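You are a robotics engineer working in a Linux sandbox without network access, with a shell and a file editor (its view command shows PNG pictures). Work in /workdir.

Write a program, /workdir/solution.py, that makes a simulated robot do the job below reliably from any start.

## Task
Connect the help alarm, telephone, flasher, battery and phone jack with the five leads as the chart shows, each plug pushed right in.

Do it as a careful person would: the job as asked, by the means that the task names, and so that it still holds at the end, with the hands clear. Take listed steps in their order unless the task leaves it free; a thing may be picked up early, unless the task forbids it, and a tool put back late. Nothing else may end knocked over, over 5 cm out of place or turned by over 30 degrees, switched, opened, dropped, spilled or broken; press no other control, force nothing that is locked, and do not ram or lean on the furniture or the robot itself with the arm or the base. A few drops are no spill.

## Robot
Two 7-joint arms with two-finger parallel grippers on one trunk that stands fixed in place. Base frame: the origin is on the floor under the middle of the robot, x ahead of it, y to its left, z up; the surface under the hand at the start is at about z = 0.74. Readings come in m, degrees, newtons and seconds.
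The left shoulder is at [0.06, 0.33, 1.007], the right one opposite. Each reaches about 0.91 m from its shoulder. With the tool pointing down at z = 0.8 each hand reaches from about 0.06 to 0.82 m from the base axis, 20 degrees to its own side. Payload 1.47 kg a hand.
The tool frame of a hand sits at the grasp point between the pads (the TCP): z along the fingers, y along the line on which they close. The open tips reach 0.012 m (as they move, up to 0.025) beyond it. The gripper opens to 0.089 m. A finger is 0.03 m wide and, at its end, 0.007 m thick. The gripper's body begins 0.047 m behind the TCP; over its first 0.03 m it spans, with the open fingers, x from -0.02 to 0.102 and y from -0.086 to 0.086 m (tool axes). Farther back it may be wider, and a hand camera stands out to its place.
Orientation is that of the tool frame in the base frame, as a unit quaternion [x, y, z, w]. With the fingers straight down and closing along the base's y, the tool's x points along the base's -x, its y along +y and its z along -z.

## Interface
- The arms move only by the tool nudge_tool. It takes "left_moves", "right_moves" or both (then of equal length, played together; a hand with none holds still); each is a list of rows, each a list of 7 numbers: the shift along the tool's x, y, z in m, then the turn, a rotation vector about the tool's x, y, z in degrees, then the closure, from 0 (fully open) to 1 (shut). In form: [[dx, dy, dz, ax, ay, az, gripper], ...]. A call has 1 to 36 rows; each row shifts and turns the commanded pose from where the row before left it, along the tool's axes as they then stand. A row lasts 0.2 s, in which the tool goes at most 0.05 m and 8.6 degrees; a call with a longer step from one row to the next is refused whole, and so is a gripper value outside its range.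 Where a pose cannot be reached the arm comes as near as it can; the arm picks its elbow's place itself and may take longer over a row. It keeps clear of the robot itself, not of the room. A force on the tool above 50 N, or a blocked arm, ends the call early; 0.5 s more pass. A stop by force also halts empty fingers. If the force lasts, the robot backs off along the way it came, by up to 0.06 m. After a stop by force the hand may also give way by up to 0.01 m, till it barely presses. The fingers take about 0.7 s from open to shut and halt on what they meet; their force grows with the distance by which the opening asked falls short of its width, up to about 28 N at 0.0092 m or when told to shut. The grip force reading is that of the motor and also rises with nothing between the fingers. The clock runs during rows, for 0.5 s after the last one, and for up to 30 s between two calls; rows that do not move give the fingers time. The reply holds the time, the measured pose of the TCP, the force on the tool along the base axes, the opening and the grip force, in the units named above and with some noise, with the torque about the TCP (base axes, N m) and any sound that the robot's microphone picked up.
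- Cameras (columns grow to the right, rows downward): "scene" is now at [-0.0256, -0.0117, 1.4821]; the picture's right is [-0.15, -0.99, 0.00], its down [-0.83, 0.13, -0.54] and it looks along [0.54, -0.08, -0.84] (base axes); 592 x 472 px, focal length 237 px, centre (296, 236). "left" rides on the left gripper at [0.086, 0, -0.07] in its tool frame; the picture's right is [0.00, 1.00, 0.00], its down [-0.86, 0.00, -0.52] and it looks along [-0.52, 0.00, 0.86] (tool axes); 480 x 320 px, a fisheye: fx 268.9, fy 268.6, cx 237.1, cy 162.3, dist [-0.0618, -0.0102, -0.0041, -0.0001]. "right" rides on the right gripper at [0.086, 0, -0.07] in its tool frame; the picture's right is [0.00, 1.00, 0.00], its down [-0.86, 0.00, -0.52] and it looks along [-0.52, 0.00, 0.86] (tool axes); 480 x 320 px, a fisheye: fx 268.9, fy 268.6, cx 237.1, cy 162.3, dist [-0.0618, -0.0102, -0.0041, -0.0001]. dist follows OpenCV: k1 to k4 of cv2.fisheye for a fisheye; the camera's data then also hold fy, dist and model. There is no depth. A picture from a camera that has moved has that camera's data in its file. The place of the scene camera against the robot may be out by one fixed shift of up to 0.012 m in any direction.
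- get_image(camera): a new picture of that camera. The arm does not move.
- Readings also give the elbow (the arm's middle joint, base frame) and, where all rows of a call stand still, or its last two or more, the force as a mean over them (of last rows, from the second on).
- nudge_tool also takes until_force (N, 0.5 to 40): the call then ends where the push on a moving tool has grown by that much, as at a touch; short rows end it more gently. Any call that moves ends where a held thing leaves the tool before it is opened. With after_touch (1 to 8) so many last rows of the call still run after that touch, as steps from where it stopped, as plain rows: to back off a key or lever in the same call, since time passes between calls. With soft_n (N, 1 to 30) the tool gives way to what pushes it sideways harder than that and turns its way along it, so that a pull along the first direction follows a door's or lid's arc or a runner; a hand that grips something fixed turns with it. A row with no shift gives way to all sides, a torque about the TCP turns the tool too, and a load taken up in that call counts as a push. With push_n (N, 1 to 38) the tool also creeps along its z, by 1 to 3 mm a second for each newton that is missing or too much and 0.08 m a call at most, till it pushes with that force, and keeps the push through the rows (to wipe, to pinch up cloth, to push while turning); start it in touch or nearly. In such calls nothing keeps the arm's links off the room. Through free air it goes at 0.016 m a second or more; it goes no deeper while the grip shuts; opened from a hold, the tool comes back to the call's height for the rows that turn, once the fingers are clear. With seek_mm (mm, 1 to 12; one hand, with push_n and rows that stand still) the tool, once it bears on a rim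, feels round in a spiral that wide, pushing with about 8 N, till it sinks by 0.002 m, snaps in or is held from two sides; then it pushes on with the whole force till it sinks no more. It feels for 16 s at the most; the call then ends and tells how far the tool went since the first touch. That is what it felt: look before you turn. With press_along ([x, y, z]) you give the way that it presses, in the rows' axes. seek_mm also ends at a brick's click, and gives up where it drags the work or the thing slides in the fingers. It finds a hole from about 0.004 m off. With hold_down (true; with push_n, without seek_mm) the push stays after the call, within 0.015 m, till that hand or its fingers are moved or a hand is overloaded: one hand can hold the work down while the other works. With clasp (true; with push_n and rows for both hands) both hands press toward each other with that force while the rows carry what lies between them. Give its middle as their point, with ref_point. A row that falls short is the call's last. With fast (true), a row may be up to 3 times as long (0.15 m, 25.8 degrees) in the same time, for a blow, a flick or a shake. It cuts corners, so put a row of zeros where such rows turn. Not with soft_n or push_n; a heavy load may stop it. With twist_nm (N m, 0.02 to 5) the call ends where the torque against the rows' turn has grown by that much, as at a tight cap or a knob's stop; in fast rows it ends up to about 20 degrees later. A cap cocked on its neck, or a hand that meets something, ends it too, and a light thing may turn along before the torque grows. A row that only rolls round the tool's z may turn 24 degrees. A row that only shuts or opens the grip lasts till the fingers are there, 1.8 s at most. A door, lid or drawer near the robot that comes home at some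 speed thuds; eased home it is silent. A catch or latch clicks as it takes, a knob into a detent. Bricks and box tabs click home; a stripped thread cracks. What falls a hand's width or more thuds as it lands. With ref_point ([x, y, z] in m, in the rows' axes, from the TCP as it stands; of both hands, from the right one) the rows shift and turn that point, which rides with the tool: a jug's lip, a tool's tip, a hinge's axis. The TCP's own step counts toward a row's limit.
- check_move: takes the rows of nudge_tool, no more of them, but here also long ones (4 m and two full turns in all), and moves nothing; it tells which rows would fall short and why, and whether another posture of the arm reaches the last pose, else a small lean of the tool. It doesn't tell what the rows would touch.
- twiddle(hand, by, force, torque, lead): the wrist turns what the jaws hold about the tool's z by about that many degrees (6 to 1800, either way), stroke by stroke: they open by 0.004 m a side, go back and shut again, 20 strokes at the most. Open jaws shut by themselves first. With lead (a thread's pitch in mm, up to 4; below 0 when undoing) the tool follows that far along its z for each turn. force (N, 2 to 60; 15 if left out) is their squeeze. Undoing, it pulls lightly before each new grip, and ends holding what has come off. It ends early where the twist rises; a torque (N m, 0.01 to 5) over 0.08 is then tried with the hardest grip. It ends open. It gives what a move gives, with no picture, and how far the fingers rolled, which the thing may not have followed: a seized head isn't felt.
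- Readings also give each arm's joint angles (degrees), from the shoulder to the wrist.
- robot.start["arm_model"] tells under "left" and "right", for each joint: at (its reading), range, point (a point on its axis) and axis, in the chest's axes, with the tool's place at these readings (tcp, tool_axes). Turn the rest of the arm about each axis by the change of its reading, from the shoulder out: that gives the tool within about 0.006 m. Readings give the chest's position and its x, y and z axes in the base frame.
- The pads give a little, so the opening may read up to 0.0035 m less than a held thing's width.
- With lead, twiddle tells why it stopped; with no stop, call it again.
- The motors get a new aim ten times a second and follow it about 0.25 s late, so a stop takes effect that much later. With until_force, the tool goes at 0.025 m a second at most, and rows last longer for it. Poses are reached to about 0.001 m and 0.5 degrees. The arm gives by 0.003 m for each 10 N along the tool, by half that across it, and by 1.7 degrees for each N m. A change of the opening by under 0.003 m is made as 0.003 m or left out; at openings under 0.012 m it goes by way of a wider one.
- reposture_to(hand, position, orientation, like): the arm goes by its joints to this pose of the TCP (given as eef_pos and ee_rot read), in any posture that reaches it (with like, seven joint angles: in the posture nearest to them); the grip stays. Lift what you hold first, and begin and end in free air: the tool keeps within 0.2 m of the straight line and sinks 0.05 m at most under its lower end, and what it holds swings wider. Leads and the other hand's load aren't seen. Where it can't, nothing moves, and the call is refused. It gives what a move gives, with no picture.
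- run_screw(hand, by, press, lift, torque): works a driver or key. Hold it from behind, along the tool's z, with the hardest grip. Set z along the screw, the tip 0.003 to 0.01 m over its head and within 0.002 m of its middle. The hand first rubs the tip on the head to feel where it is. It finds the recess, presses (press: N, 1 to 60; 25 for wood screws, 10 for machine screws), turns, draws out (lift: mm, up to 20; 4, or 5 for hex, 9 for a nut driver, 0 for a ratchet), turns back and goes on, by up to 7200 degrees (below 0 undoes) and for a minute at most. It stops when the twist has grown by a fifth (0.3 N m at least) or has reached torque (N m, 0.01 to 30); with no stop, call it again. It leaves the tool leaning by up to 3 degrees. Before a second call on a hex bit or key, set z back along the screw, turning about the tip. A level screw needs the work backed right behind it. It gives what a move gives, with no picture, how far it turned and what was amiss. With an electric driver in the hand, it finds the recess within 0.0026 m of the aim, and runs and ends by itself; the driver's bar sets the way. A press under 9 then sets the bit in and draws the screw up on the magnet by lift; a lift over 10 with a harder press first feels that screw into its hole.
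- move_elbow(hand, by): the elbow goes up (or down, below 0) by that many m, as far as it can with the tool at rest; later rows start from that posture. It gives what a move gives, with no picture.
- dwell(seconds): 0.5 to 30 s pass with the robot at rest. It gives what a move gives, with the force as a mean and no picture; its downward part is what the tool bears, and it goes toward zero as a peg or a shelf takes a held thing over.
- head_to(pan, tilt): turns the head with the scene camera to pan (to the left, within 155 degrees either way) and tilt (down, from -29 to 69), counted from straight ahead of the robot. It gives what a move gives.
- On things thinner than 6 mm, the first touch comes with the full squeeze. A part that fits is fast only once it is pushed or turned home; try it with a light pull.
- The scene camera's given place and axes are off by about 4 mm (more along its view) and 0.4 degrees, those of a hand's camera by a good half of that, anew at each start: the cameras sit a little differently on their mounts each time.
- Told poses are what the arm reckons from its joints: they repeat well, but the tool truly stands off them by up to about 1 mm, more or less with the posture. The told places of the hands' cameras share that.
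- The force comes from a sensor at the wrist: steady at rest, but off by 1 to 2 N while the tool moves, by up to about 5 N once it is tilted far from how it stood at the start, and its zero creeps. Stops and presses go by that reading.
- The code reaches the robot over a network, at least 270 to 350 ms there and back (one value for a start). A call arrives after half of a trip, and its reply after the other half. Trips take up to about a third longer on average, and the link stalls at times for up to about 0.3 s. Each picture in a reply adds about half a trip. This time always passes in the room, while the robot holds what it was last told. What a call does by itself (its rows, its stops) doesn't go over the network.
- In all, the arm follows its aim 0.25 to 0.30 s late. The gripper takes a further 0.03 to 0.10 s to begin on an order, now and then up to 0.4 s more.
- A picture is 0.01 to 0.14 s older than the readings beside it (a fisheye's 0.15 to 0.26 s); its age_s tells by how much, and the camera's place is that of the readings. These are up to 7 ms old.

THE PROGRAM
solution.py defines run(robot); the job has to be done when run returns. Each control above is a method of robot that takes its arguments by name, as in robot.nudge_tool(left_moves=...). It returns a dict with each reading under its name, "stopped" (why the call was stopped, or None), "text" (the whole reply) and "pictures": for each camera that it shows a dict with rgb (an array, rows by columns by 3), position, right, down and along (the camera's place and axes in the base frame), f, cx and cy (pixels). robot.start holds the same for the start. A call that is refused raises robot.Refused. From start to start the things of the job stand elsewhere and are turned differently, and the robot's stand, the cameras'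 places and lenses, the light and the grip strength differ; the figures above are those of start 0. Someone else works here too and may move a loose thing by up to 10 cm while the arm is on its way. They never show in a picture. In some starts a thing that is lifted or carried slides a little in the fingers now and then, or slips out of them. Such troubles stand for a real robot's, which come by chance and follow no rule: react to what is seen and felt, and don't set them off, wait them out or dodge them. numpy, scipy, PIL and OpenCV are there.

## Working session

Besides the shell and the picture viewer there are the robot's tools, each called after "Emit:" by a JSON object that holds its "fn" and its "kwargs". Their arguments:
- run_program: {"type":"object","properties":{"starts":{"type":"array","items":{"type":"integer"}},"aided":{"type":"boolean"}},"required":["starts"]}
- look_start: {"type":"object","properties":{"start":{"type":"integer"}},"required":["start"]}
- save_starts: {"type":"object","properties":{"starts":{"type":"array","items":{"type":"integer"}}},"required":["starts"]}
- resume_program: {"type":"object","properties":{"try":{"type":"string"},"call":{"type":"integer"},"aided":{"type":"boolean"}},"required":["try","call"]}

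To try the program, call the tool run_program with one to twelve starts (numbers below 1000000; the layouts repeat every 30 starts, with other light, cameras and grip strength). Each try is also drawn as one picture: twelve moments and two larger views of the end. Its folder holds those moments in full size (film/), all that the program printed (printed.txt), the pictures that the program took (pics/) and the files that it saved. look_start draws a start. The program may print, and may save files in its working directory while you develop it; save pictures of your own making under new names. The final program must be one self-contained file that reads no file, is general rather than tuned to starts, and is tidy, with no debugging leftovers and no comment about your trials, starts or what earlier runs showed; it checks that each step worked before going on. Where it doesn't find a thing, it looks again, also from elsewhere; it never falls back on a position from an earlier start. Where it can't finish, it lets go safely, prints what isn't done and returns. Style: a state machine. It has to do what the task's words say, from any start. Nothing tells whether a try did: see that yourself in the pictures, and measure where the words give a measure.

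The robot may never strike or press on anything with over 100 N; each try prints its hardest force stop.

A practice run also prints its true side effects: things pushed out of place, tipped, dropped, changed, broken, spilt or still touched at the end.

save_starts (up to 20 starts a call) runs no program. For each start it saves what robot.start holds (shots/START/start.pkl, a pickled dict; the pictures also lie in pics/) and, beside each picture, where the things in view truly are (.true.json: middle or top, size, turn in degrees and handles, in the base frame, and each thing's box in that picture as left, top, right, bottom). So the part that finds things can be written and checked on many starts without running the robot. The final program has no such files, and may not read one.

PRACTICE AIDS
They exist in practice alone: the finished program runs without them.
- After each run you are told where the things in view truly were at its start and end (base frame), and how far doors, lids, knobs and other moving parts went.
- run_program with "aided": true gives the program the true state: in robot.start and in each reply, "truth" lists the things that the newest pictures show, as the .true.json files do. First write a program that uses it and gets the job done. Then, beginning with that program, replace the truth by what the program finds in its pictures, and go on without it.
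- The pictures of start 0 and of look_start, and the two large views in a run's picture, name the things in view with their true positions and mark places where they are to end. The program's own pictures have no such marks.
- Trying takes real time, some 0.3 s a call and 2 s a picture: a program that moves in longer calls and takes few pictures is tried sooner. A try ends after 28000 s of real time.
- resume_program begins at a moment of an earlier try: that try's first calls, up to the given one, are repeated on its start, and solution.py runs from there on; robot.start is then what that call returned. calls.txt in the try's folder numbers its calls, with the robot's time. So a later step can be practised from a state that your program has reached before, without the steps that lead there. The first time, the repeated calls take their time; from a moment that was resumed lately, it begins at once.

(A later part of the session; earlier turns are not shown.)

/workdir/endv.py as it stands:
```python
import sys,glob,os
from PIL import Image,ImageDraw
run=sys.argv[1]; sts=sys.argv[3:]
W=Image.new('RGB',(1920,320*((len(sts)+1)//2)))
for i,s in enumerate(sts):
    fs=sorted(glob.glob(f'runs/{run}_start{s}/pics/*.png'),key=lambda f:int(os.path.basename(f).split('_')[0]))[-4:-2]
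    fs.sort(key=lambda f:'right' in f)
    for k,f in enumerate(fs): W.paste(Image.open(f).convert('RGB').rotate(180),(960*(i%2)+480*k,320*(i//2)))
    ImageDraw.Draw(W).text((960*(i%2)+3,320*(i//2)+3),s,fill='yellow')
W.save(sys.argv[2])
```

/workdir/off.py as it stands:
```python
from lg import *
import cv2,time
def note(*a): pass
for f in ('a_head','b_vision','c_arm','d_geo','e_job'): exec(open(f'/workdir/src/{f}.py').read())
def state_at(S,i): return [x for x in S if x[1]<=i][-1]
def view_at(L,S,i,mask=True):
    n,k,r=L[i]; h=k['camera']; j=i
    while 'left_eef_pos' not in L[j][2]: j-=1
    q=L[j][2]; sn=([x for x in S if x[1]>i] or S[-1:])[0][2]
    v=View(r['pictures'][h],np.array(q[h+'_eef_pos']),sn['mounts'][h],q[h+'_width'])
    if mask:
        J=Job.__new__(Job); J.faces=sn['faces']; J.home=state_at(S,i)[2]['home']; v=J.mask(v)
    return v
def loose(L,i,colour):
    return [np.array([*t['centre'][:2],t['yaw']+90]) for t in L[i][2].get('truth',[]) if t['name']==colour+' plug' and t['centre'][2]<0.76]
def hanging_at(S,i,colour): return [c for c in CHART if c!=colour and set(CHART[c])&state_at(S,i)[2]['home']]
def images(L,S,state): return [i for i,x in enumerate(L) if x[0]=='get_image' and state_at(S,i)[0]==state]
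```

Emit:
{"fn": "run_program", "kwargs": {"starts": [351,353,354,356,358,359,371,364,376,362,380,361]}}

```text
start 351: the program ran to its end; ended at 1036 s after 465 calls; force stops 0; side effects: none; picture: runs/042_start351/film.png
truly, at the start (base frame, m): grey lead middle [0.533, 0.181, 0.743]; grey plug middle [0.66, 0.22, 0.746], turned -95.0 degrees; grey plug middle [0.651, 0.12, 0.746], turned -95.0 degrees; blue lead middle [0.543, 0.37, 0.743]; blue plug middle [0.675, 0.366, 0.746], turned -114.0 degrees; blue plug middle [0.634, 0.275, 0.746], turned -114.0 degrees; yellow lead middle [0.375, -0.207, 0.743]; yellow plug middle [0.495, -0.264, 0.746], turned -137.0 degrees; yellow plug middle [0.421, -0.332, 0.746], turned -137.0 degrees; red lead middle [0.478, -0.012, 0.743]; red plug middle [0.576, 0.074, 0.746], turned -71.0 degrees; red plug middle [0.609, -0.02, 0.746], turned -71.0 degrees; black lead middle [0.482, -0.172, 0.743]; black plug middle [0.598, -0.174, 0.746], turned -100.0 degrees; black plug middle [0.58, -0.272, 0.746], turned -100.0 degrees; backup power pack middle [0.724, -0.205, 0.784], turned -98.0 degrees
truly, at the end (base frame, m): grey lead middle [0.623, 0.244, 0.756]; grey plug middle [0.753, 0.36, 0.776], turned -103.0 degrees; grey plug middle [0.689, 0.084, 0.776], turned -102.0 degrees; blue lead middle [0.594, 0.153, 0.757]; blue plug middle [0.733, 0.213, 0.776], turned -103.0 degrees; blue plug middle [0.679, 0.033, 0.776], turned -102.0 degrees; yellow lead middle [0.55, -0.173, 0.767]; yellow plug middle [0.669, -0.019, 0.776], turned -101.0 degrees; yellow plug middle [0.605, -0.317, 0.776], turned -102.0 degrees; red lead middle [0.529, -0.094, 0.756]; red plug middle [0.656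, -0.069, 0.776], turned -102.0 degrees; red plug middle [0.636, -0.164, 0.776], turned -98.0 degrees; black lead middle [0.514, -0.235, 0.759]; black plug middle [0.628, -0.219, 0.776], turned -99.0 degrees; black plug middle [0.591, -0.371, 0.777], turned -103.0 degrees; backup power pack middle [0.724, -0.205, 0.784], turned -98.0 degrees
the black plug is in 5 V of the battery
the red plug is in 12 V of the battery
the red plug is in POWER of the help alarm
the grey plug is in LINE of the help alarm
the blue plug is in PHONE of the help alarm
the yellow plug is in BELL of the help alarm
the yellow plug is in BELL of the flasher
CARRY: the right hand did not get where it was sent (stopped in row 5 (right hand): the force on the tool changed by as much as was asked; the commanded pose now lies on the row's line, as far along as the tool got)
the black plug is in POWER of the flasher
the blue plug is in LINE of the telephone
the grey plug is in LINE of the phone jack

start 353: the program ran to its end; ended at 1003 s after 438 calls; force stops 0; side effects: none; picture: runs/042_start353/film.png
truly, at the start (base frame, m): grey lead middle [0.317, 0.114, 0.744]; grey plug middle [0.438, 0.17, 0.746], turned -87.0 degrees; grey plug middle [0.442, 0.07, 0.746], turned -88.0 degrees; blue lead middle [0.319, 0.289, 0.743]; blue plug middle [0.445, 0.33, 0.746], turned -94.0 degrees; blue plug middle [0.438, 0.23, 0.746], turned -94.0 degrees; yellow lead middle [0.344, -0.444, 0.743]; yellow plug middle [0.418, -0.334, 0.746], turned -56.0 degrees; yellow plug middle [0.474, -0.416, 0.746], turned -56.0 degrees; red lead middle [0.346, 0.036, 0.743]; red plug middle [0.456, 0.106, 0.746], turned -80.0 degrees; red plug middle [0.474, 0.008, 0.746], turned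 -80.0 degrees; black lead middle [0.268, -0.143, 0.743]; black plug middle [0.397, -0.125, 0.746], turned -104.0 degrees; black plug middle [0.372, -0.222, 0.746], turned -104.0 degrees; big button telephone middle [0.625, 0.169, 0.795], turned -91.0 degrees
truly, at the end (base frame, m): grey lead middle [0.461, 0.153, 0.768]; grey plug middle [0.539, 0.329, 0.776], turned -93.0 degrees; grey plug middle [0.52, 0.048, 0.776], turned -93.0 degrees; blue lead middle [0.41, 0.095, 0.757]; blue plug middle [0.538, 0.171, 0.776], turned -91.0 degrees; blue plug middle [0.516, -0.004, 0.776], turned -95.0 degrees; yellow lead middle [0.407, -0.202, 0.757]; yellow plug middle [0.513, -0.056, 0.776], turned -93.0 degrees; yellow plug middle [0.493, -0.361, 0.776], turned -94.0 degrees; red lead middle [0.434, -0.083, 0.759]; red plug middle [0.508, -0.107, 0.776], turned -96.0 degrees; red plug middle [0.491, -0.209, 0.776], turned -88.0 degrees; black lead middle [0.374, -0.333, 0.756]; black plug middle [0.494, -0.266, 0.776], turned -87.0 degrees; black plug middle [0.487, -0.417, 0.776], turned -94.0 degrees; backup power pack middle [0.586, -0.233, 0.784], turned -87.0 degrees
the grey plug is in LINE of the help alarm
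the black plug is in 5 V of the battery
the red plug is in 12 V of the battery
the red plug is in POWER of the help alarm
the blue plug is in PHONE of the help alarm
the blue plug is in LINE of the telephone
the grey plug is in LINE of the phone jack
the yellow plug is in BELL of the flasher
the black plug is in POWER of the flasher
the yellow plug is in BELL of the help alarm

start 354: the program ran to its end; ended at 1009 s after 430 calls; force stops 0; side effects: none; picture: runs/042_start354/film.png
truly, at the start (base frame, m): grey lead middle [0.358, 0.031, 0.743]; grey plug middle [0.485, 0.071, 0.746], turned -95.0 degrees; grey plug middle [0.475, -0.029, 0.746], turned -91.0 degrees; blue lead middle [0.355, 0.232, 0.743]; blue plug middle [0.485, 0.209, 0.746], turned -122.0 degrees; blue plug middle [0.432, 0.125, 0.746], turned -122.0 degrees; yellow lead middle [0.331, -0.301, 0.742]; yellow plug middle [0.463, -0.315, 0.746], turned -118.0 degrees; yellow plug middle [0.416, -0.403, 0.746], turned -118.0 degrees; red lead middle [0.368, -0.074, 0.743]; red plug middle [0.466, 0.012, 0.746], turned -69.0 degrees; red plug middle [0.498, -0.081, 0.746], turned -72.0 degrees; black lead middle [0.345, -0.133, 0.745]; black plug middle [0.47, -0.143, 0.747], turned -117.0 degrees; black plug middle [0.436, -0.232, 0.746], turned -120.0 degrees; backup power pack middle [0.682, -0.231, 0.784], turned -93.0 degrees
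truly, at the end (base frame, m): grey lead middle [0.476, 0.185, 0.757]; grey plug middle [0.578, 0.34, 0.776], turned -88.0 degrees; grey plug middle [0.57, 0.052, 0.776], turned -94.0 degrees; blue lead middle [0.479, 0.13, 0.756]; blue plug middle [0.602, 0.186, 0.776], turned -91.0 degrees; blue plug middle [0.567, 0.0, 0.776], turned -94.0 degrees; yellow lead middle [0.479, -0.206, 0.761]; yellow plug middle [0.565, -0.053, 0.776], turned -93.0 degrees; yellow plug middle [0.589, -0.352, 0.776], turned -89.0 degrees; red lead middle [0.458, -0.161, 0.755]; red plug middle [0.56, -0.104, 0.775], turned -93.0 degrees; red plug middle [0.591, -0.198, 0.776], turned -93.0 degrees; black lead middle [0.471, -0.324, 0.756]; black plug middle [0.588, -0.253, 0.776], turned -93.0 degrees; black plug middle [0.587, -0.408, 0.776], turned -90.0 degrees; backup power pack middle [0.682, -0.231, 0.784], turned -93.0 degrees
the blue plug is in LINE of the telephone
the yellow plug is in BELL of the flasher
the black plug is in POWER of the flasher
the black plug is in 5 V of the battery
the red plug is in 12 V of the battery
the red plug is in POWER of the help alarm
the blue plug is in PHONE of the help alarm
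the yellow plug is in BELL of the help alarm
the grey plug is in LINE of the phone jack
the grey plug is in LINE of the help alarm

start 356: the program ran to its end; ended at 1091 s after 483 calls; force stops 0; side effects: none; picture: runs/042_start356/film.png
truly, at the start (base frame, m): grey lead middle [0.261, -0.023, 0.742]; grey plug middle [0.383, 0.026, 0.746], turned -90.0 degrees; grey plug middle [0.383, -0.074, 0.746], turned -90.0 degrees; blue lead middle [0.385, 0.097, 0.743]; blue plug middle [0.509, 0.142, 0.746], turned -92.0 degrees; blue plug middle [0.505, 0.042, 0.746], turned -92.0 degrees; yellow lead middle [0.312, -0.361, 0.744]; yellow plug middle [0.443, -0.372, 0.746], turned -114.0 degrees; yellow plug middle [0.4, -0.462, 0.746], turned -119.0 degrees; red lead middle [0.322, -0.117, 0.743]; red plug middle [0.418, -0.033, 0.746], turned -68.0 degrees; red plug middle [0.454, -0.125, 0.746], turned -68.0 degrees; black lead middle [0.254, -0.274, 0.743]; black plug middle [0.344, -0.179, 0.746], turned -65.0 degrees; black plug middle [0.384, -0.27, 0.747], turned -70.0 degrees; backup power pack middle [0.608, -0.285, 0.784], turned -92.0 degrees
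truly, at the end (base frame, m): grey lead middle [0.453, 0.14, 0.76]; grey plug middle [0.546, 0.282, 0.776], turned -94.0 degrees; grey plug middle [0.564, -0.002, 0.776], turned -92.0 degrees; blue lead middle [0.439, 0.042, 0.755]; blue plug middle [0.547, 0.132, 0.776], turned -96.0 degrees; blue plug middle [0.562, -0.054, 0.776], turned -93.0 degrees; yellow lead middle [0.435, -0.256, 0.761]; yellow plug middle [0.561, -0.107, 0.776], turned -91.0 degrees; yellow plug middle [0.496, -0.408, 0.776], turned -94.0 degrees; red lead middle [0.419, -0.212, 0.758]; red plug middle [0.557, -0.159, 0.776], turned -92.0 degrees; red plug middle [0.517, -0.254, 0.776], turned -91.0 degrees; black lead middle [0.403, -0.337, 0.76]; black plug middle [0.515, -0.31, 0.776], turned -92.0 degrees; black plug middle [0.489, -0.463, 0.776], turned -97.0 degrees; big button telephone middle [0.633, 0.123, 0.795], turned -96.0 degrees
the grey plug is in LINE of the phone jack
the blue plug is in LINE of the telephone
the yellow plug is in BELL of the flasher
the black plug is in POWER of the flasher
the red plug is in 12 V of the battery
the yellow plug is in BELL of the help alarm
PICK: the black plug does not lie right in the fingers
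the black plug is in 5 V of the battery
the blue plug is in PHONE of the help alarm
the red plug is in POWER of the help alarm
the grey plug is in LINE of the help alarm

start 358: the program ran to its end; ended at 1819 s after 736 calls; force stops 0; side effects: none; picture: runs/042_start358/film.png
truly, at the start (base frame, m): grey lead middle [0.452, 0.128, 0.743]; grey plug middle [0.567, 0.196, 0.746], turned -81.0 degrees; grey plug middle [0.579, 0.096, 0.747], turned -76.0 degrees; blue lead middle [0.436, 0.25, 0.743]; blue plug middle [0.527, 0.345, 0.746], turned -65.0 degrees; blue plug middle [0.569, 0.255, 0.746], turned -66.0 degrees; yellow lead middle [0.603, -0.281, 0.743]; yellow plug middle [0.735, -0.266, 0.746], turned -106.0 degrees; yellow plug middle [0.708, -0.363, 0.746], turned -106.0 degrees; red lead middle [0.504, 0.026, 0.743]; red plug middle [0.628, 0.071, 0.746], turned -93.0 degrees; red plug middle [0.622, -0.03, 0.746], turned -94.0 degrees; black lead middle [0.508, -0.041, 0.744]; black plug middle [0.626, 0.015, 0.746], turned -87.0 degrees; black plug middle [0.632, -0.085, 0.746], turned -87.0 degrees
truly, at the end (base frame, m): grey lead middle [0.543, 0.235, 0.759]; grey plug middle [0.605, 0.398, 0.776], turned -78.0 degrees; grey plug middle [0.677, 0.126, 0.776], turned -77.0 degrees; blue lead middle [0.55, 0.142, 0.756]; blue plug middle [0.635, 0.256, 0.776], turned -78.0 degrees; blue plug middle [0.691, 0.076, 0.776], turned -76.0 degrees; yellow lead middle [0.632, -0.141, 0.757]; yellow plug middle [0.705, 0.025, 0.776], turned -75.0 degrees; yellow plug middle [0.75, -0.278, 0.776], turned -79.0 degrees; red lead middle [0.647, -0.154, 0.767]; red plug middle [0.716, -0.026, 0.776], turned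 -73.0 degrees; red plug middle [0.711, -0.121, 0.776], turned -74.0 degrees; black lead middle [0.632, -0.283, 0.758]; black plug middle [0.725, -0.175, 0.777], turned -76.0 degrees; black plug middle [0.76, -0.334, 0.776], turned -78.0 degrees; big button telephone middle [0.72, 0.274, 0.795], turned -78.0 degrees
the red plug is in 12 V of the battery
LAND: something lies beside the yellow plug
LAND: something lies beside the yellow plug
the yellow plug is in BELL of the flasher
the black plug is in POWER of the flasher
LAND: something lies beside the black plug
LAND: something lies beside the black plug
LAND: something lies beside the black plug
PICK: the black plug is not between the fingers
PICK: the grey plug does not lie right in the fingers
the grey plug is in LINE of the help alarm
the yellow plug is in BELL of the help alarm
the red plug is in POWER of the help alarm
the blue plug is in PHONE of the help alarm
the blue plug is in LINE of the telephone
the grey plug is in LINE of the phone jack
CARRY: the right hand did not get where it was sent (stopped in row 4 (right hand): the force on the tool changed by as much as was asked; the commanded pose now lies on the row's line, as far along as the tool got)
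PICK: the black plug is not between the fingers
the black plug is in 5 V of the battery

start 359: the program ran to its end; ended at 972 s after 429 calls; force stops 0; side effects: none; picture: runs/042_start359/film.png
truly, at the start (base frame, m): grey lead middle [0.329, 0.282, 0.744]; grey plug middle [0.461, 0.3, 0.746], turned -104.0 degrees; grey plug middle [0.434, 0.202, 0.746], turned -105.0 degrees; blue lead middle [0.252, 0.268, 0.742]; blue plug middle [0.344, 0.366, 0.746], turned -68.0 degrees; blue plug middle [0.382, 0.273, 0.746], turned -66.0 degrees; yellow lead middle [0.284, -0.193, 0.742]; yellow plug middle [0.402, -0.164, 0.747], turned -103.0 degrees; yellow plug middle [0.41, -0.254, 0.746], turned -97.0 degrees; red lead middle [0.352, 0.085, 0.743]; red plug middle [0.469, 0.142, 0.746], turned -86.0 degrees; red plug middle [0.475, 0.042, 0.746], turned -87.0 degrees; black lead middle [0.303, -0.095, 0.742]; black plug middle [0.392, 0.001, 0.746], turned -65.0 degrees; black plug middle [0.432, -0.087, 0.746], turned -66.0 degrees; big button telephone middle [0.617, 0.358, 0.795], turned -69.0 degrees
truly, at the end (base frame, m): grey lead middle [0.43, 0.309, 0.759]; grey plug middle [0.502, 0.481, 0.776], turned -84.0 degrees; grey plug middle [0.537, 0.193, 0.776], turned -81.0 degrees; blue lead middle [0.428, 0.241, 0.758]; blue plug middle [0.536, 0.326, 0.776], turned -69.0 degrees; blue plug middle [0.545, 0.142, 0.776], turned -82.0 degrees; yellow lead middle [0.467, -0.07, 0.76]; yellow plug middle [0.553, 0.09, 0.776], turned -81.0 degrees; yellow plug middle [0.578, -0.206, 0.776], turned -84.0 degrees; red lead middle [0.444, -0.018, 0.755]; red plug middle [0.559, 0.039, 0.776], turned -82.0 degrees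; red plug middle [0.565, -0.052, 0.776], turned -80.0 degrees; black lead middle [0.462, -0.195, 0.757]; black plug middle [0.575, -0.108, 0.776], turned -79.0 degrees; black plug middle [0.582, -0.262, 0.776], turned -84.0 degrees; backup power pack middle [0.662, -0.063, 0.784], turned -80.0 degrees
the yellow plug is in BELL of the flasher
the black plug is in POWER of the flasher
the black plug is in 5 V of the battery
the red plug is in 12 V of the battery
the red plug is in POWER of the help alarm
the grey plug is in LINE of the help alarm
LAND: the left hand did not get where it was sent (stopped in row 5 (left hand): the force on the tool changed by as much as was asked; the commanded pose now lies on the row's line, as far along as the tool got)
the blue plug is in PHONE of the help alarm
the yellow plug is in BELL of the help alarm
the grey plug is in LINE of the phone jack
the blue plug is in LINE of the telephone

start 371: the program ran to its end; ended at 1065 s after 474 calls; force stops 0; side effects: none; picture: runs/042_start371/film.png
truly, at the start (base frame, m): grey lead middle [0.375, 0.027, 0.743]; grey plug middle [0.449, 0.137, 0.746], turned -56.0 degrees; grey plug middle [0.504, 0.053, 0.746], turned -55.0 degrees; blue lead middle [0.351, 0.205, 0.743]; blue plug middle [0.431, 0.311, 0.746], turned -59.0 degrees; blue plug middle [0.482, 0.225, 0.746], turned -59.0 degrees; yellow lead middle [0.249, -0.324, 0.737]; yellow plug middle [0.342, -0.231, 0.746], turned -68.0 degrees; yellow plug middle [0.38, -0.323, 0.746], turned -69.0 degrees; red lead middle [0.323, -0.102, 0.743]; red plug middle [0.432, -0.021, 0.747], turned -73.0 degrees; red plug middle [0.448, -0.125, 0.746], turned -80.0 degrees; black lead middle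 [0.355, -0.325, 0.743]; black plug middle [0.416, -0.209, 0.746], turned -50.0 degrees; black plug middle [0.48, -0.286, 0.746], turned -50.0 degrees; big button telephone middle [0.629, 0.151, 0.795], turned -88.0 degrees
truly, at the end (base frame, m): grey lead middle [0.445, 0.161, 0.756]; grey plug middle [0.546, 0.305, 0.776], turned -90.0 degrees; grey plug middle [0.545, 0.019, 0.776], turned -88.0 degrees; blue lead middle [0.428, 0.056, 0.757]; blue plug middle [0.543, 0.148, 0.776], turned -88.0 degrees; blue plug middle [0.547, -0.033, 0.776], turned -87.0 degrees; yellow lead middle [0.452, -0.238, 0.759]; yellow plug middle [0.55, -0.085, 0.776], turned -86.0 degrees; yellow plug middle [0.551, -0.387, 0.776], turned -90.0 degrees; red lead middle [0.432, -0.194, 0.756]; red plug middle [0.55, -0.137, 0.776], turned -87.0 degrees; red plug middle [0.551, -0.231, 0.776], turned -88.0 degrees; black lead middle [0.434, -0.363, 0.757]; black plug middle [0.553, -0.287, 0.776], turned -87.0 degrees; black plug middle [0.549, -0.443, 0.776], turned -90.0 degrees; big button telephone middle [0.629, 0.151, 0.795], turned -88.0 degrees
the yellow plug is in BELL of the flasher
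the black plug is in POWER of the flasher
CARRY: reposture_to was refused: it found no way there; nothing moved
the black plug is in 5 V of the battery
the red plug is in 12 V of the battery
the yellow plug is in BELL of the help alarm
the red plug is in POWER of the help alarm
the grey plug is in LINE of the help alarm
the blue plug is in PHONE of the help alarm
the blue plug is in LINE of the telephone
the grey plug is in LINE of the phone jack

start 364: the program ran to its end; ended at 1117 s after 494 calls; force stops 0; side effects: none; picture: runs/042_start364/film.png
truly, at the start (base frame, m): grey lead middle [0.41, 0.15, 0.743]; grey plug middle [0.543, 0.199, 0.746], turned -86.0 degrees; grey plug middle [0.521, 0.103, 0.746], turned -86.0 degrees; blue lead middle [0.446, 0.37, 0.743]; blue plug middle [0.578, 0.372, 0.746], turned -112.0 degrees; blue plug middle [0.542, 0.279, 0.746], turned -112.0 degrees; yellow lead middle [0.367, -0.174, 0.743]; yellow plug middle [0.495, -0.165, 0.746], turned -108.0 degrees; yellow plug middle [0.472, -0.261, 0.746], turned -112.0 degrees; red lead middle [0.416, 0.017, 0.743]; red plug middle [0.541, 0.043, 0.746], turned -100.0 degrees; red plug middle [0.528, -0.054, 0.746], turned -101.0 degrees; black lead middle [0.337, -0.061, 0.741]; black plug middle [0.461, 0.011, 0.746], turned -77.0 degrees; black plug middle [0.449, -0.094, 0.747], turned -77.0 degrees; big button telephone middle [0.737, 0.228, 0.795], turned -81.0 degrees
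truly, at the end (base frame, m): grey lead middle [0.566, 0.235, 0.756]; grey plug middle [0.673, 0.369, 0.776], turned -96.0 degrees; grey plug middle [0.66, 0.084, 0.776], turned -98.0 degrees; blue lead middle [0.535, 0.124, 0.757]; blue plug middle [0.652, 0.214, 0.776], turned -81.0 degrees; blue plug middle [0.654, 0.032, 0.776], turned -98.0 degrees; yellow lead middle [0.524, -0.165, 0.757]; yellow plug middle [0.648, -0.02, 0.776], turned -96.0 degrees; yellow plug middle [0.589, -0.317, 0.776], turned -97.0 degrees; red lead middle [0.512, -0.112, 0.756]; red plug middle [0.639, -0.071, 0.776], turned -97.0 degrees; red plug middle [0.622, -0.161, 0.776], turned -94.0 degrees; black lead middle [0.507, -0.235, 0.761]; black plug middle [0.617, -0.216, 0.776], turned -95.0 degrees; black plug middle [0.579, -0.373, 0.776], turned -98.0 degrees; big button telephone middle [0.737, 0.228, 0.795], turned -81.0 degrees
the yellow plug is in BELL of the flasher
the grey plug is in LINE of the help alarm
PICK: the black plug does not lie right in the fingers
the black plug is in POWER of the flasher
the red plug is in 12 V of the battery
the black plug is in 5 V of the battery
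the yellow plug is in BELL of the help alarm
the red plug is in POWER of the help alarm
the blue plug is in PHONE of the help alarm
the blue plug is in LINE of the telephone
the grey plug is in LINE of the phone jack

start 376: the program ran to its end; ended at 1245 s after 523 calls; force stops 0; side effects: none; picture: runs/042_start376/film.png
truly, at the start (base frame, m): grey lead middle [0.34, 0.101, 0.743]; grey plug middle [0.466, 0.13, 0.746], turned -95.0 degrees; grey plug middle [0.458, 0.038, 0.746], turned -101.0 degrees; blue lead middle [0.37, 0.282, 0.743]; blue plug middle [0.499, 0.308, 0.746], turned -101.0 degrees; blue plug middle [0.481, 0.21, 0.746], turned -101.0 degrees; yellow lead middle [0.408, -0.369, 0.743]; yellow plug middle [0.539, -0.394, 0.746], turned -123.0 degrees; yellow plug middle [0.484, -0.478, 0.746], turned -123.0 degrees; red lead middle [0.394, -0.027, 0.743]; red plug middle [0.523, 0.0, 0.746], turned -101.0 degrees; red plug middle [0.503, -0.098, 0.746], turned -101.0 degrees; black lead middle [0.345, -0.208, 0.743]; black plug middle [0.471, -0.174, 0.746], turned -98.0 degrees; black plug middle [0.458, -0.273, 0.746], turned -98.0 degrees; big button telephone middle [0.655, 0.181, 0.795], turned -81.0 degrees
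truly, at the end (base frame, m): grey lead middle [0.472, 0.174, 0.756]; grey plug middle [0.583, 0.309, 0.776], turned -89.0 degrees; grey plug middle [0.567, 0.033, 0.776], turned -92.0 degrees; blue lead middle [0.45, 0.073, 0.757]; blue plug middle [0.569, 0.168, 0.776], turned -81.0 degrees; blue plug middle [0.566, -0.018, 0.776], turned -92.0 degrees; yellow lead middle [0.482, -0.228, 0.766]; yellow plug middle [0.588, -0.382, 0.776], turned -90.0 degrees; yellow plug middle [0.565, -0.071, 0.776], turned 90.0 degrees; red lead middle [0.45, -0.182, 0.755]; red plug middle [0.562, -0.123, 0.776], turned -91.0 degrees; red plug middle [0.574, -0.224, 0.776], turned -90.0 degrees; black lead middle [0.463, -0.363, 0.755]; black plug middle [0.574, -0.28, 0.776], turned -90.0 degrees; black plug middle [0.586, -0.438, 0.776], turned -90.0 degrees; big button telephone middle [0.655, 0.181, 0.795], turned -81.0 degrees
the black plug is in POWER of the flasher
the yellow plug is in BELL of the flasher
the black plug is in 5 V of the battery
the red plug is in 12 V of the battery
the red plug is in POWER of the help alarm
the grey plug is in LINE of the help alarm
HOVER: the yellow plug is not where it was seen
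the yellow plug is in BELL of the help alarm
the blue plug is in PHONE of the help alarm
the blue plug is in LINE of the telephone
the grey plug is in LINE of the phone jack

start 362: the program ran to its end; ended at 923 s after 414 calls; force stops 0; side effects: none; picture: runs/042_start362/film.png
truly, at the start (base frame, m): grey lead middle [0.311, 0.195, 0.744]; grey plug middle [0.402, 0.286, 0.746], turned -65.0 degrees; grey plug middle [0.446, 0.197, 0.746], turned -68.0 degrees; blue lead middle [0.255, 0.454, 0.743]; blue plug middle [0.387, 0.459, 0.746], turned -110.0 degrees; blue plug middle [0.352, 0.365, 0.746], turned -110.0 degrees; yellow lead middle [0.266, -0.247, 0.742]; yellow plug middle [0.362, -0.155, 0.746], turned -68.0 degrees; yellow plug middle [0.399, -0.247, 0.746], turned -68.0 degrees; red lead middle [0.298, 0.124, 0.743]; red plug middle [0.43, 0.128, 0.747], turned -108.0 degrees; red plug middle [0.393, 0.035, 0.746], turned -111.0 degrees; black lead middle [0.301, -0.06, 0.743]; black plug middle [0.422, -0.01, 0.746], turned -90.0 degrees; black plug middle [0.422, -0.11, 0.746], turned -90.0 degrees; backup power pack middle [0.614, -0.049, 0.784], turned -80.0 degrees
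truly, at the end (base frame, m): grey lead middle [0.423, 0.311, 0.77]; grey plug middle [0.477, 0.497, 0.776], turned -85.0 degrees; grey plug middle [0.497, 0.215, 0.776], turned -85.0 degrees; blue lead middle [0.368, 0.242, 0.757]; blue plug middle [0.468, 0.346, 0.776], turned -83.0 degrees; blue plug middle [0.501, 0.164, 0.776], turned -86.0 degrees; yellow lead middle [0.421, -0.047, 0.757]; yellow plug middle [0.506, 0.112, 0.776], turned -85.0 degrees; yellow plug middle [0.527, -0.193, 0.776], turned -86.0 degrees; red lead middle [0.433, 0.076, 0.76]; red plug middle [0.507, 0.061, 0.776], turned -88.0 degrees; red plug middle [0.517, -0.037, 0.776], turned -81.0 degrees; black lead middle [0.411, -0.178, 0.757]; black plug middle [0.527, -0.092, 0.776], turned -80.0 degrees; black plug middle [0.529, -0.249, 0.776], turned -86.0 degrees; big button telephone middle [0.554, 0.357, 0.795], turned -83.0 degrees
the grey plug is in LINE of the help alarm
the yellow plug is in BELL of the flasher
the black plug is in POWER of the flasher
the black plug is in 5 V of the battery
the red plug is in 12 V of the battery
the red plug is in POWER of the help alarm
the yellow plug is in BELL of the help alarm
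the blue plug is in PHONE of the help alarm
the blue plug is in LINE of the telephone
the grey plug is in LINE of the phone jack

start 380: the program ran to its end; ended at 1036 s after 468 calls; force stops 0; side effects: none; picture: runs/042_start380/film.png
truly, at the start (base frame, m): grey lead middle [0.355, 0.119, 0.743]; grey plug middle [0.475, 0.176, 0.746], turned -87.0 degrees; grey plug middle [0.481, 0.076, 0.746], turned -88.0 degrees; blue lead middle [0.266, 0.195, 0.743]; blue plug middle [0.39, 0.259, 0.746], turned -83.0 degrees; blue plug middle [0.386, 0.147, 0.747], turned -85.0 degrees; yellow lead middle [0.357, -0.267, 0.743]; yellow plug middle [0.49, -0.274, 0.746], turned -114.0 degrees; yellow plug middle [0.448, -0.364, 0.746], turned -113.0 degrees; red lead middle [0.362, -0.06, 0.743]; red plug middle [0.457, 0.029, 0.746], turned -69.0 degrees; red plug middle [0.492, -0.064, 0.746], turned -69.0 degrees; black lead middle [0.333, -0.23, 0.744]; black plug middle [0.405, -0.131, 0.746], turned -57.0 degrees; black plug middle [0.464, -0.2, 0.747], turned -65.0 degrees; big button telephone middle [0.613, 0.234, 0.795], turned -84.0 degrees
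truly, at the end (base frame, m): grey lead middle [0.42, 0.212, 0.759]; grey plug middle [0.511, 0.368, 0.776], turned -83.0 degrees; grey plug middle [0.527, 0.08, 0.776], turned -78.0 degrees; blue lead middle [0.418, 0.117, 0.756]; blue plug middle [0.527, 0.224, 0.776], turned -84.0 degrees; blue plug middle [0.539, 0.03, 0.776], turned -78.0 degrees; yellow lead middle [0.472, -0.185, 0.756]; yellow plug middle [0.551, -0.021, 0.776], turned -76.0 degrees; yellow plug middle [0.587, -0.319, 0.776], turned -84.0 degrees; red lead middle [0.445, -0.142, 0.757]; red plug middle [0.561, -0.072, 0.776], turned -77.0 degrees; red plug middle [0.565, -0.169, 0.776], turned -82.0 degrees; black lead middle [0.465, -0.312, 0.756]; black plug middle [0.572, -0.225, 0.776], turned -82.0 degrees; black plug middle [0.591, -0.375, 0.776], turned -84.0 degrees; big button telephone middle [0.613, 0.234, 0.795], turned -84.0 degrees
the yellow plug is in BELL of the flasher
the black plug is in POWER of the flasher
the black plug is in 5 V of the battery
the red plug is in 12 V of the battery
the yellow plug is in BELL of the help alarm
the red plug is in POWER of the help alarm
the blue plug is in PHONE of the help alarm
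the grey plug is in LINE of the help alarm
the blue plug is in LINE of the telephone
the grey plug is in LINE of the phone jack

start 361: the program ran to its end; ended at 1469 s after 615 calls; force stops 0; side effects: none; picture: runs/042_start361/film.png
truly, at the start (base frame, m): grey lead middle [0.355, 0.109, 0.743]; grey plug middle [0.462, 0.187, 0.746], turned -76.0 degrees; grey plug middle [0.486, 0.09, 0.746], turned -76.0 degrees; blue lead middle [0.255, 0.284, 0.742]; blue plug middle [0.37, 0.348, 0.746], turned -83.0 degrees; blue plug middle [0.382, 0.249, 0.746], turned -83.0 degrees; yellow lead middle [0.377, -0.396, 0.743]; yellow plug middle [0.468, -0.3, 0.746], turned -66.0 degrees; yellow plug middle [0.509, -0.391, 0.746], turned -66.0 degrees; red lead middle [0.371, -0.042, 0.743]; red plug middle [0.47, 0.043, 0.746], turned -72.0 degrees; red plug middle [0.501, -0.052, 0.746], turned -72.0 degrees; black lead middle [0.39, -0.217, 0.743]; black plug middle [0.502, -0.15, 0.746], turned -82.0 degrees; black plug middle [0.517, -0.249, 0.746], turned -82.0 degrees; big button telephone middle [0.597, 0.238, 0.795], turned -77.0 degrees
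truly, at the end (base frame, m): grey lead middle [0.412, 0.232, 0.758]; grey plug middle [0.493, 0.385, 0.776], turned -81.0 degrees; grey plug middle [0.531, 0.1, 0.776], turned -86.0 degrees; blue lead middle [0.408, 0.113, 0.756]; blue plug middle [0.513, 0.218, 0.776], turned -77.0 degrees; blue plug middle [0.536, 0.048, 0.776], turned -86.0 degrees; yellow lead middle [0.472, -0.167, 0.76]; yellow plug middle [0.541, -0.004, 0.776], turned -84.0 degrees; yellow plug middle [0.597, -0.299, 0.776], turned -82.0 degrees; red lead middle [0.439, -0.127, 0.754]; red plug middle [0.544, -0.056, 0.776], turned -85.0 degrees; red plug middle [0.566, -0.152, 0.776], turned -78.0 degrees; black lead middle [0.474, -0.296, 0.754]; black plug middle [0.577, -0.207, 0.776], turned -79.0 degrees; black plug middle [0.602, -0.355, 0.775], turned -83.0 degrees; big button telephone middle [0.597, 0.238, 0.795], turned -77.0 degrees
the grey plug is in LINE of the help alarm
the yellow plug is in BELL of the flasher
the black plug is in POWER of the flasher
the black plug is in 5 V of the battery
the red plug is in 12 V of the battery
the red plug is in POWER of the help alarm
LAND: something lies beside the yellow plug
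CARRY: the right hand did not get where it was sent (stopped in row 2 (right hand): the force on the tool changed by as much as was asked; the commanded pose now lies on the row's line, as far along as the tool got)
CARRY: the right hand did not get where it was sent (stopped in row 3 (right hand): the force on the tool changed by as much as was asked; the commanded pose now lies on the row's line, as far along as the tool got)
the yellow plug is in BELL of the help alarm
the blue plug is in PHONE of the help alarm
the grey plug is in LINE of the phone jack
the blue plug is in LINE of the telephone
```

```bash
cd /workdir && export OMP_NUM_THREADS=1 && python3 endv.py 042 tmp.png 351 353 354 356 358 359 && python3 endv.py 042 tmp2.png 371 364 376 362 380 361; ls runs/042_start376 runs/042_start376/film | head -40
```

```text
runs/042_start376:
calls.txt
film
film.png
pics
printed.txt
solution.py

runs/042_start376/film:
00_0s.png
01_48s.png
02_104s.png
03_131s.png
04_188s.png
05_285s.png
06_401s.png
07_564s.png
08_794s.png
09_933s.png
10_1093s.png
11_1245s.png
```

View /workdir/tmp.png

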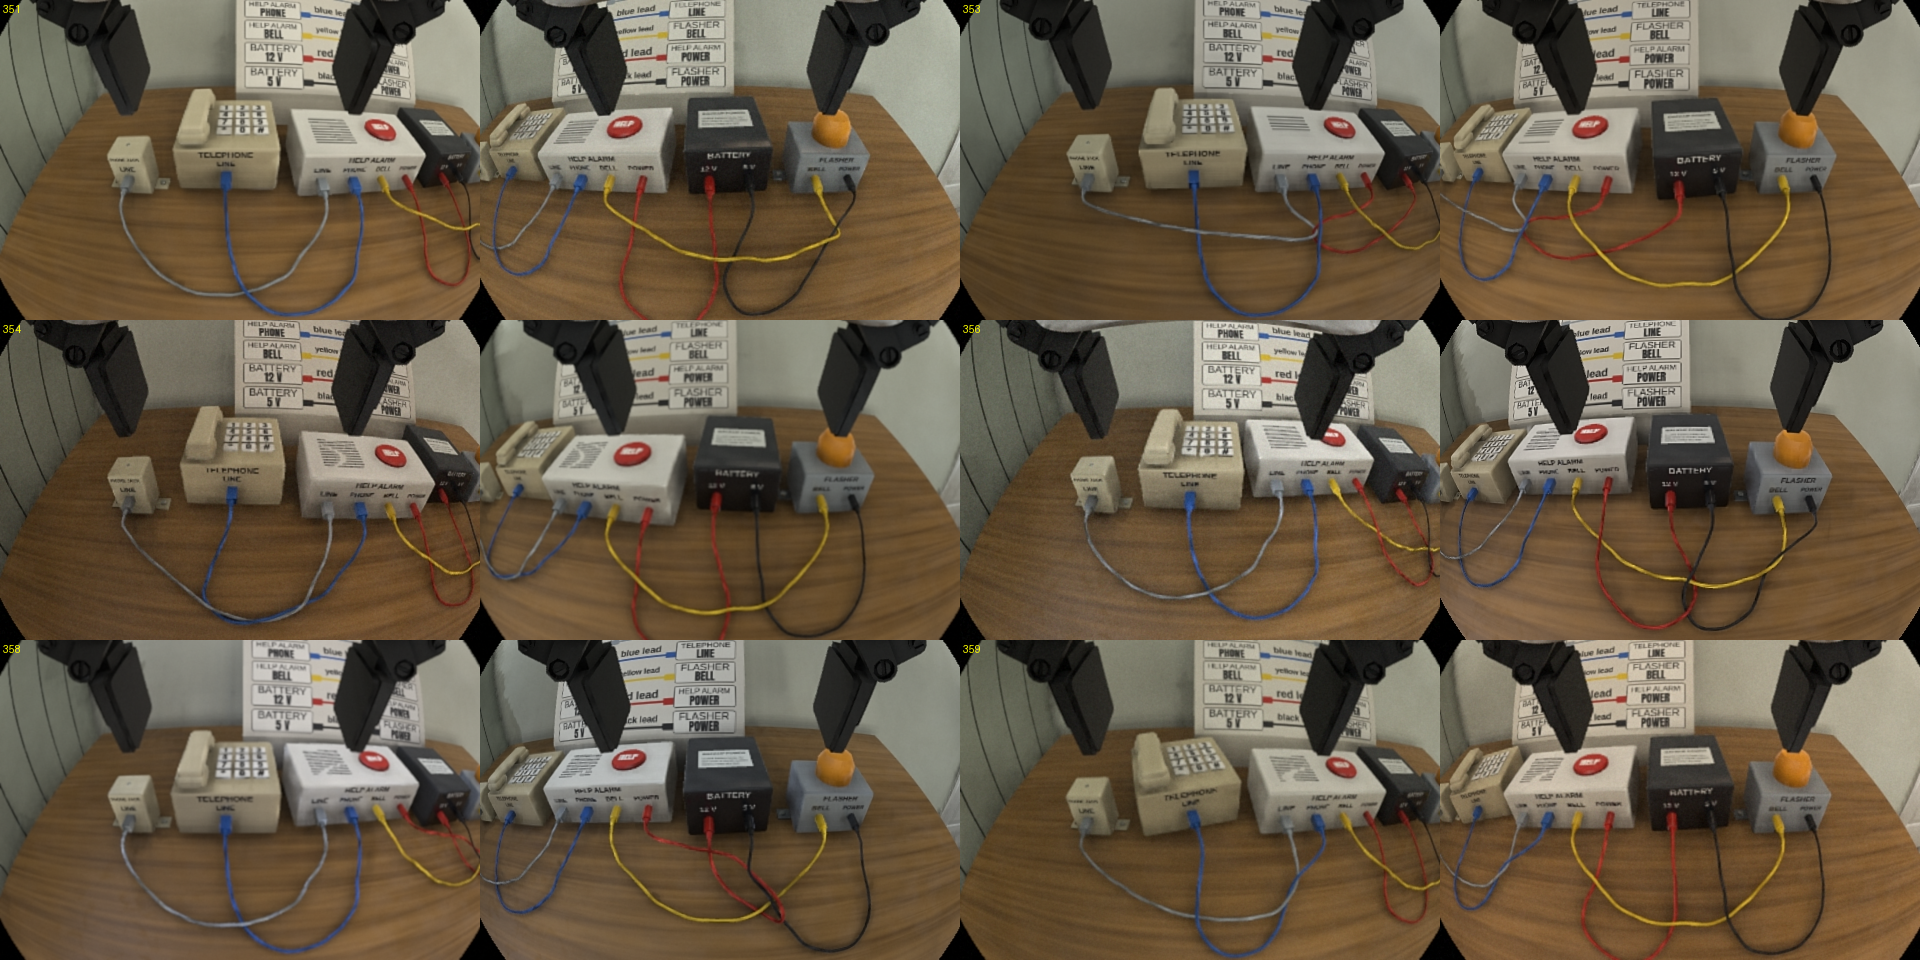

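View /workdir/tmp2.png

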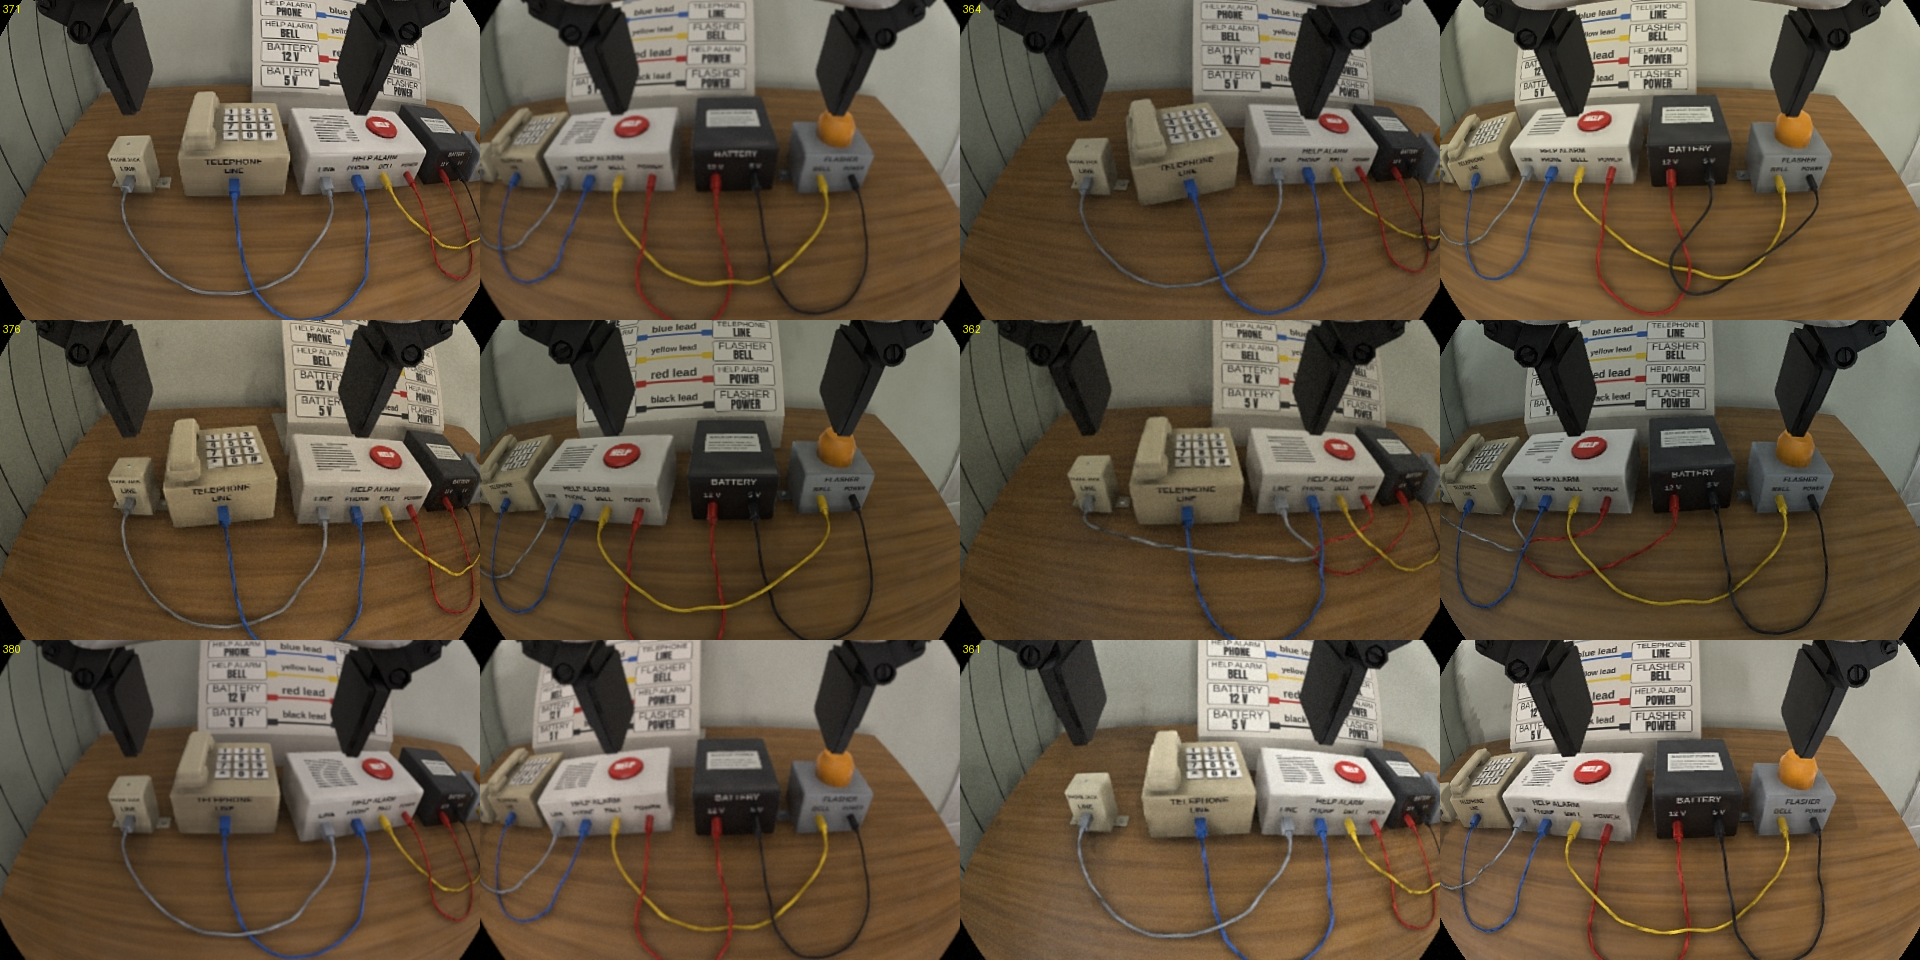

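```bash
cd /workdir && export OMP_NUM_THREADS=1 && cat ep.py | head -50; cat pv.py | head -60; grep -n -i -E "stopped|thud|left the|leaves" runs/042_start*/calls.txt | cut -c1-200 | head -20; head -5 runs/042_start376/calls.txt | cut -c1-250
```

```text
from pv import *
import sys
run,st=int(sys.argv[1]),int(sys.argv[2]); d='runs/%03d_start%d/'%(run,st)
fs=[f for f in sorted(glob.glob(d+'pics/*.json'),key=lambda f:int(os.path.basename(f).split('_')[0])) if not os.path.basename(f).startswith('000')]
out=''; 
for l in open(d+'calls.txt'):
    n,t,_,c=l.split()[:4]
    if c=='get_image':
        f=fs.pop(0); p=json.load(open(f)); axes=np.array([p['right'],p['down'],p['along']],float).T; tool=axes@CAMERA_AXES.T
        tcp=np.array(p['position'])-tool@CAMERA_PLACE; b=os.path.basename(f)
        if tcp[2]>0.95: out+='S'
        else: out+=('\n' if tcp[2]>0.83 else ' ')+'[%s p%s %.3f %.3f %.3f %.0f] '%(n,b[:5],*tcp,np.degrees(np.arctan2(-tool[1,0],-tool[0,0])))
    else: out+=c[0].replace('n','.')
L=out.split('\n'); a,b=map(int,sys.argv[3:5]) if len(sys.argv)>3 else (0,99)
print('\n'.join(L[a:b]))
from off import *
import json,glob,os
from PIL import Image
def pic(run,st,name):
    d='/workdir/runs/%03d_start%d/pics/%s'%(run,st,name)
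    p=json.load(open(d+'.json')); p['rgb']=np.array(Image.open(d+'.png').convert('RGB')); return p
def pview(p,mount=None,opening=0.089):
    axes=np.array([p['right'],p['down'],p['along']],float).T; tool=axes@CAMERA_AXES.T
    tcp=np.array(p['position'])-tool@CAMERA_PLACE
    return View(p,tcp,CAMERA_PLACE if mount is None else mount,opening)
1 1.5 s reposture_to
2 3.2 s reposture_to
3 4.9 s nudge_tool
4 5.2 s get_image
5 5.9 s get_image
```

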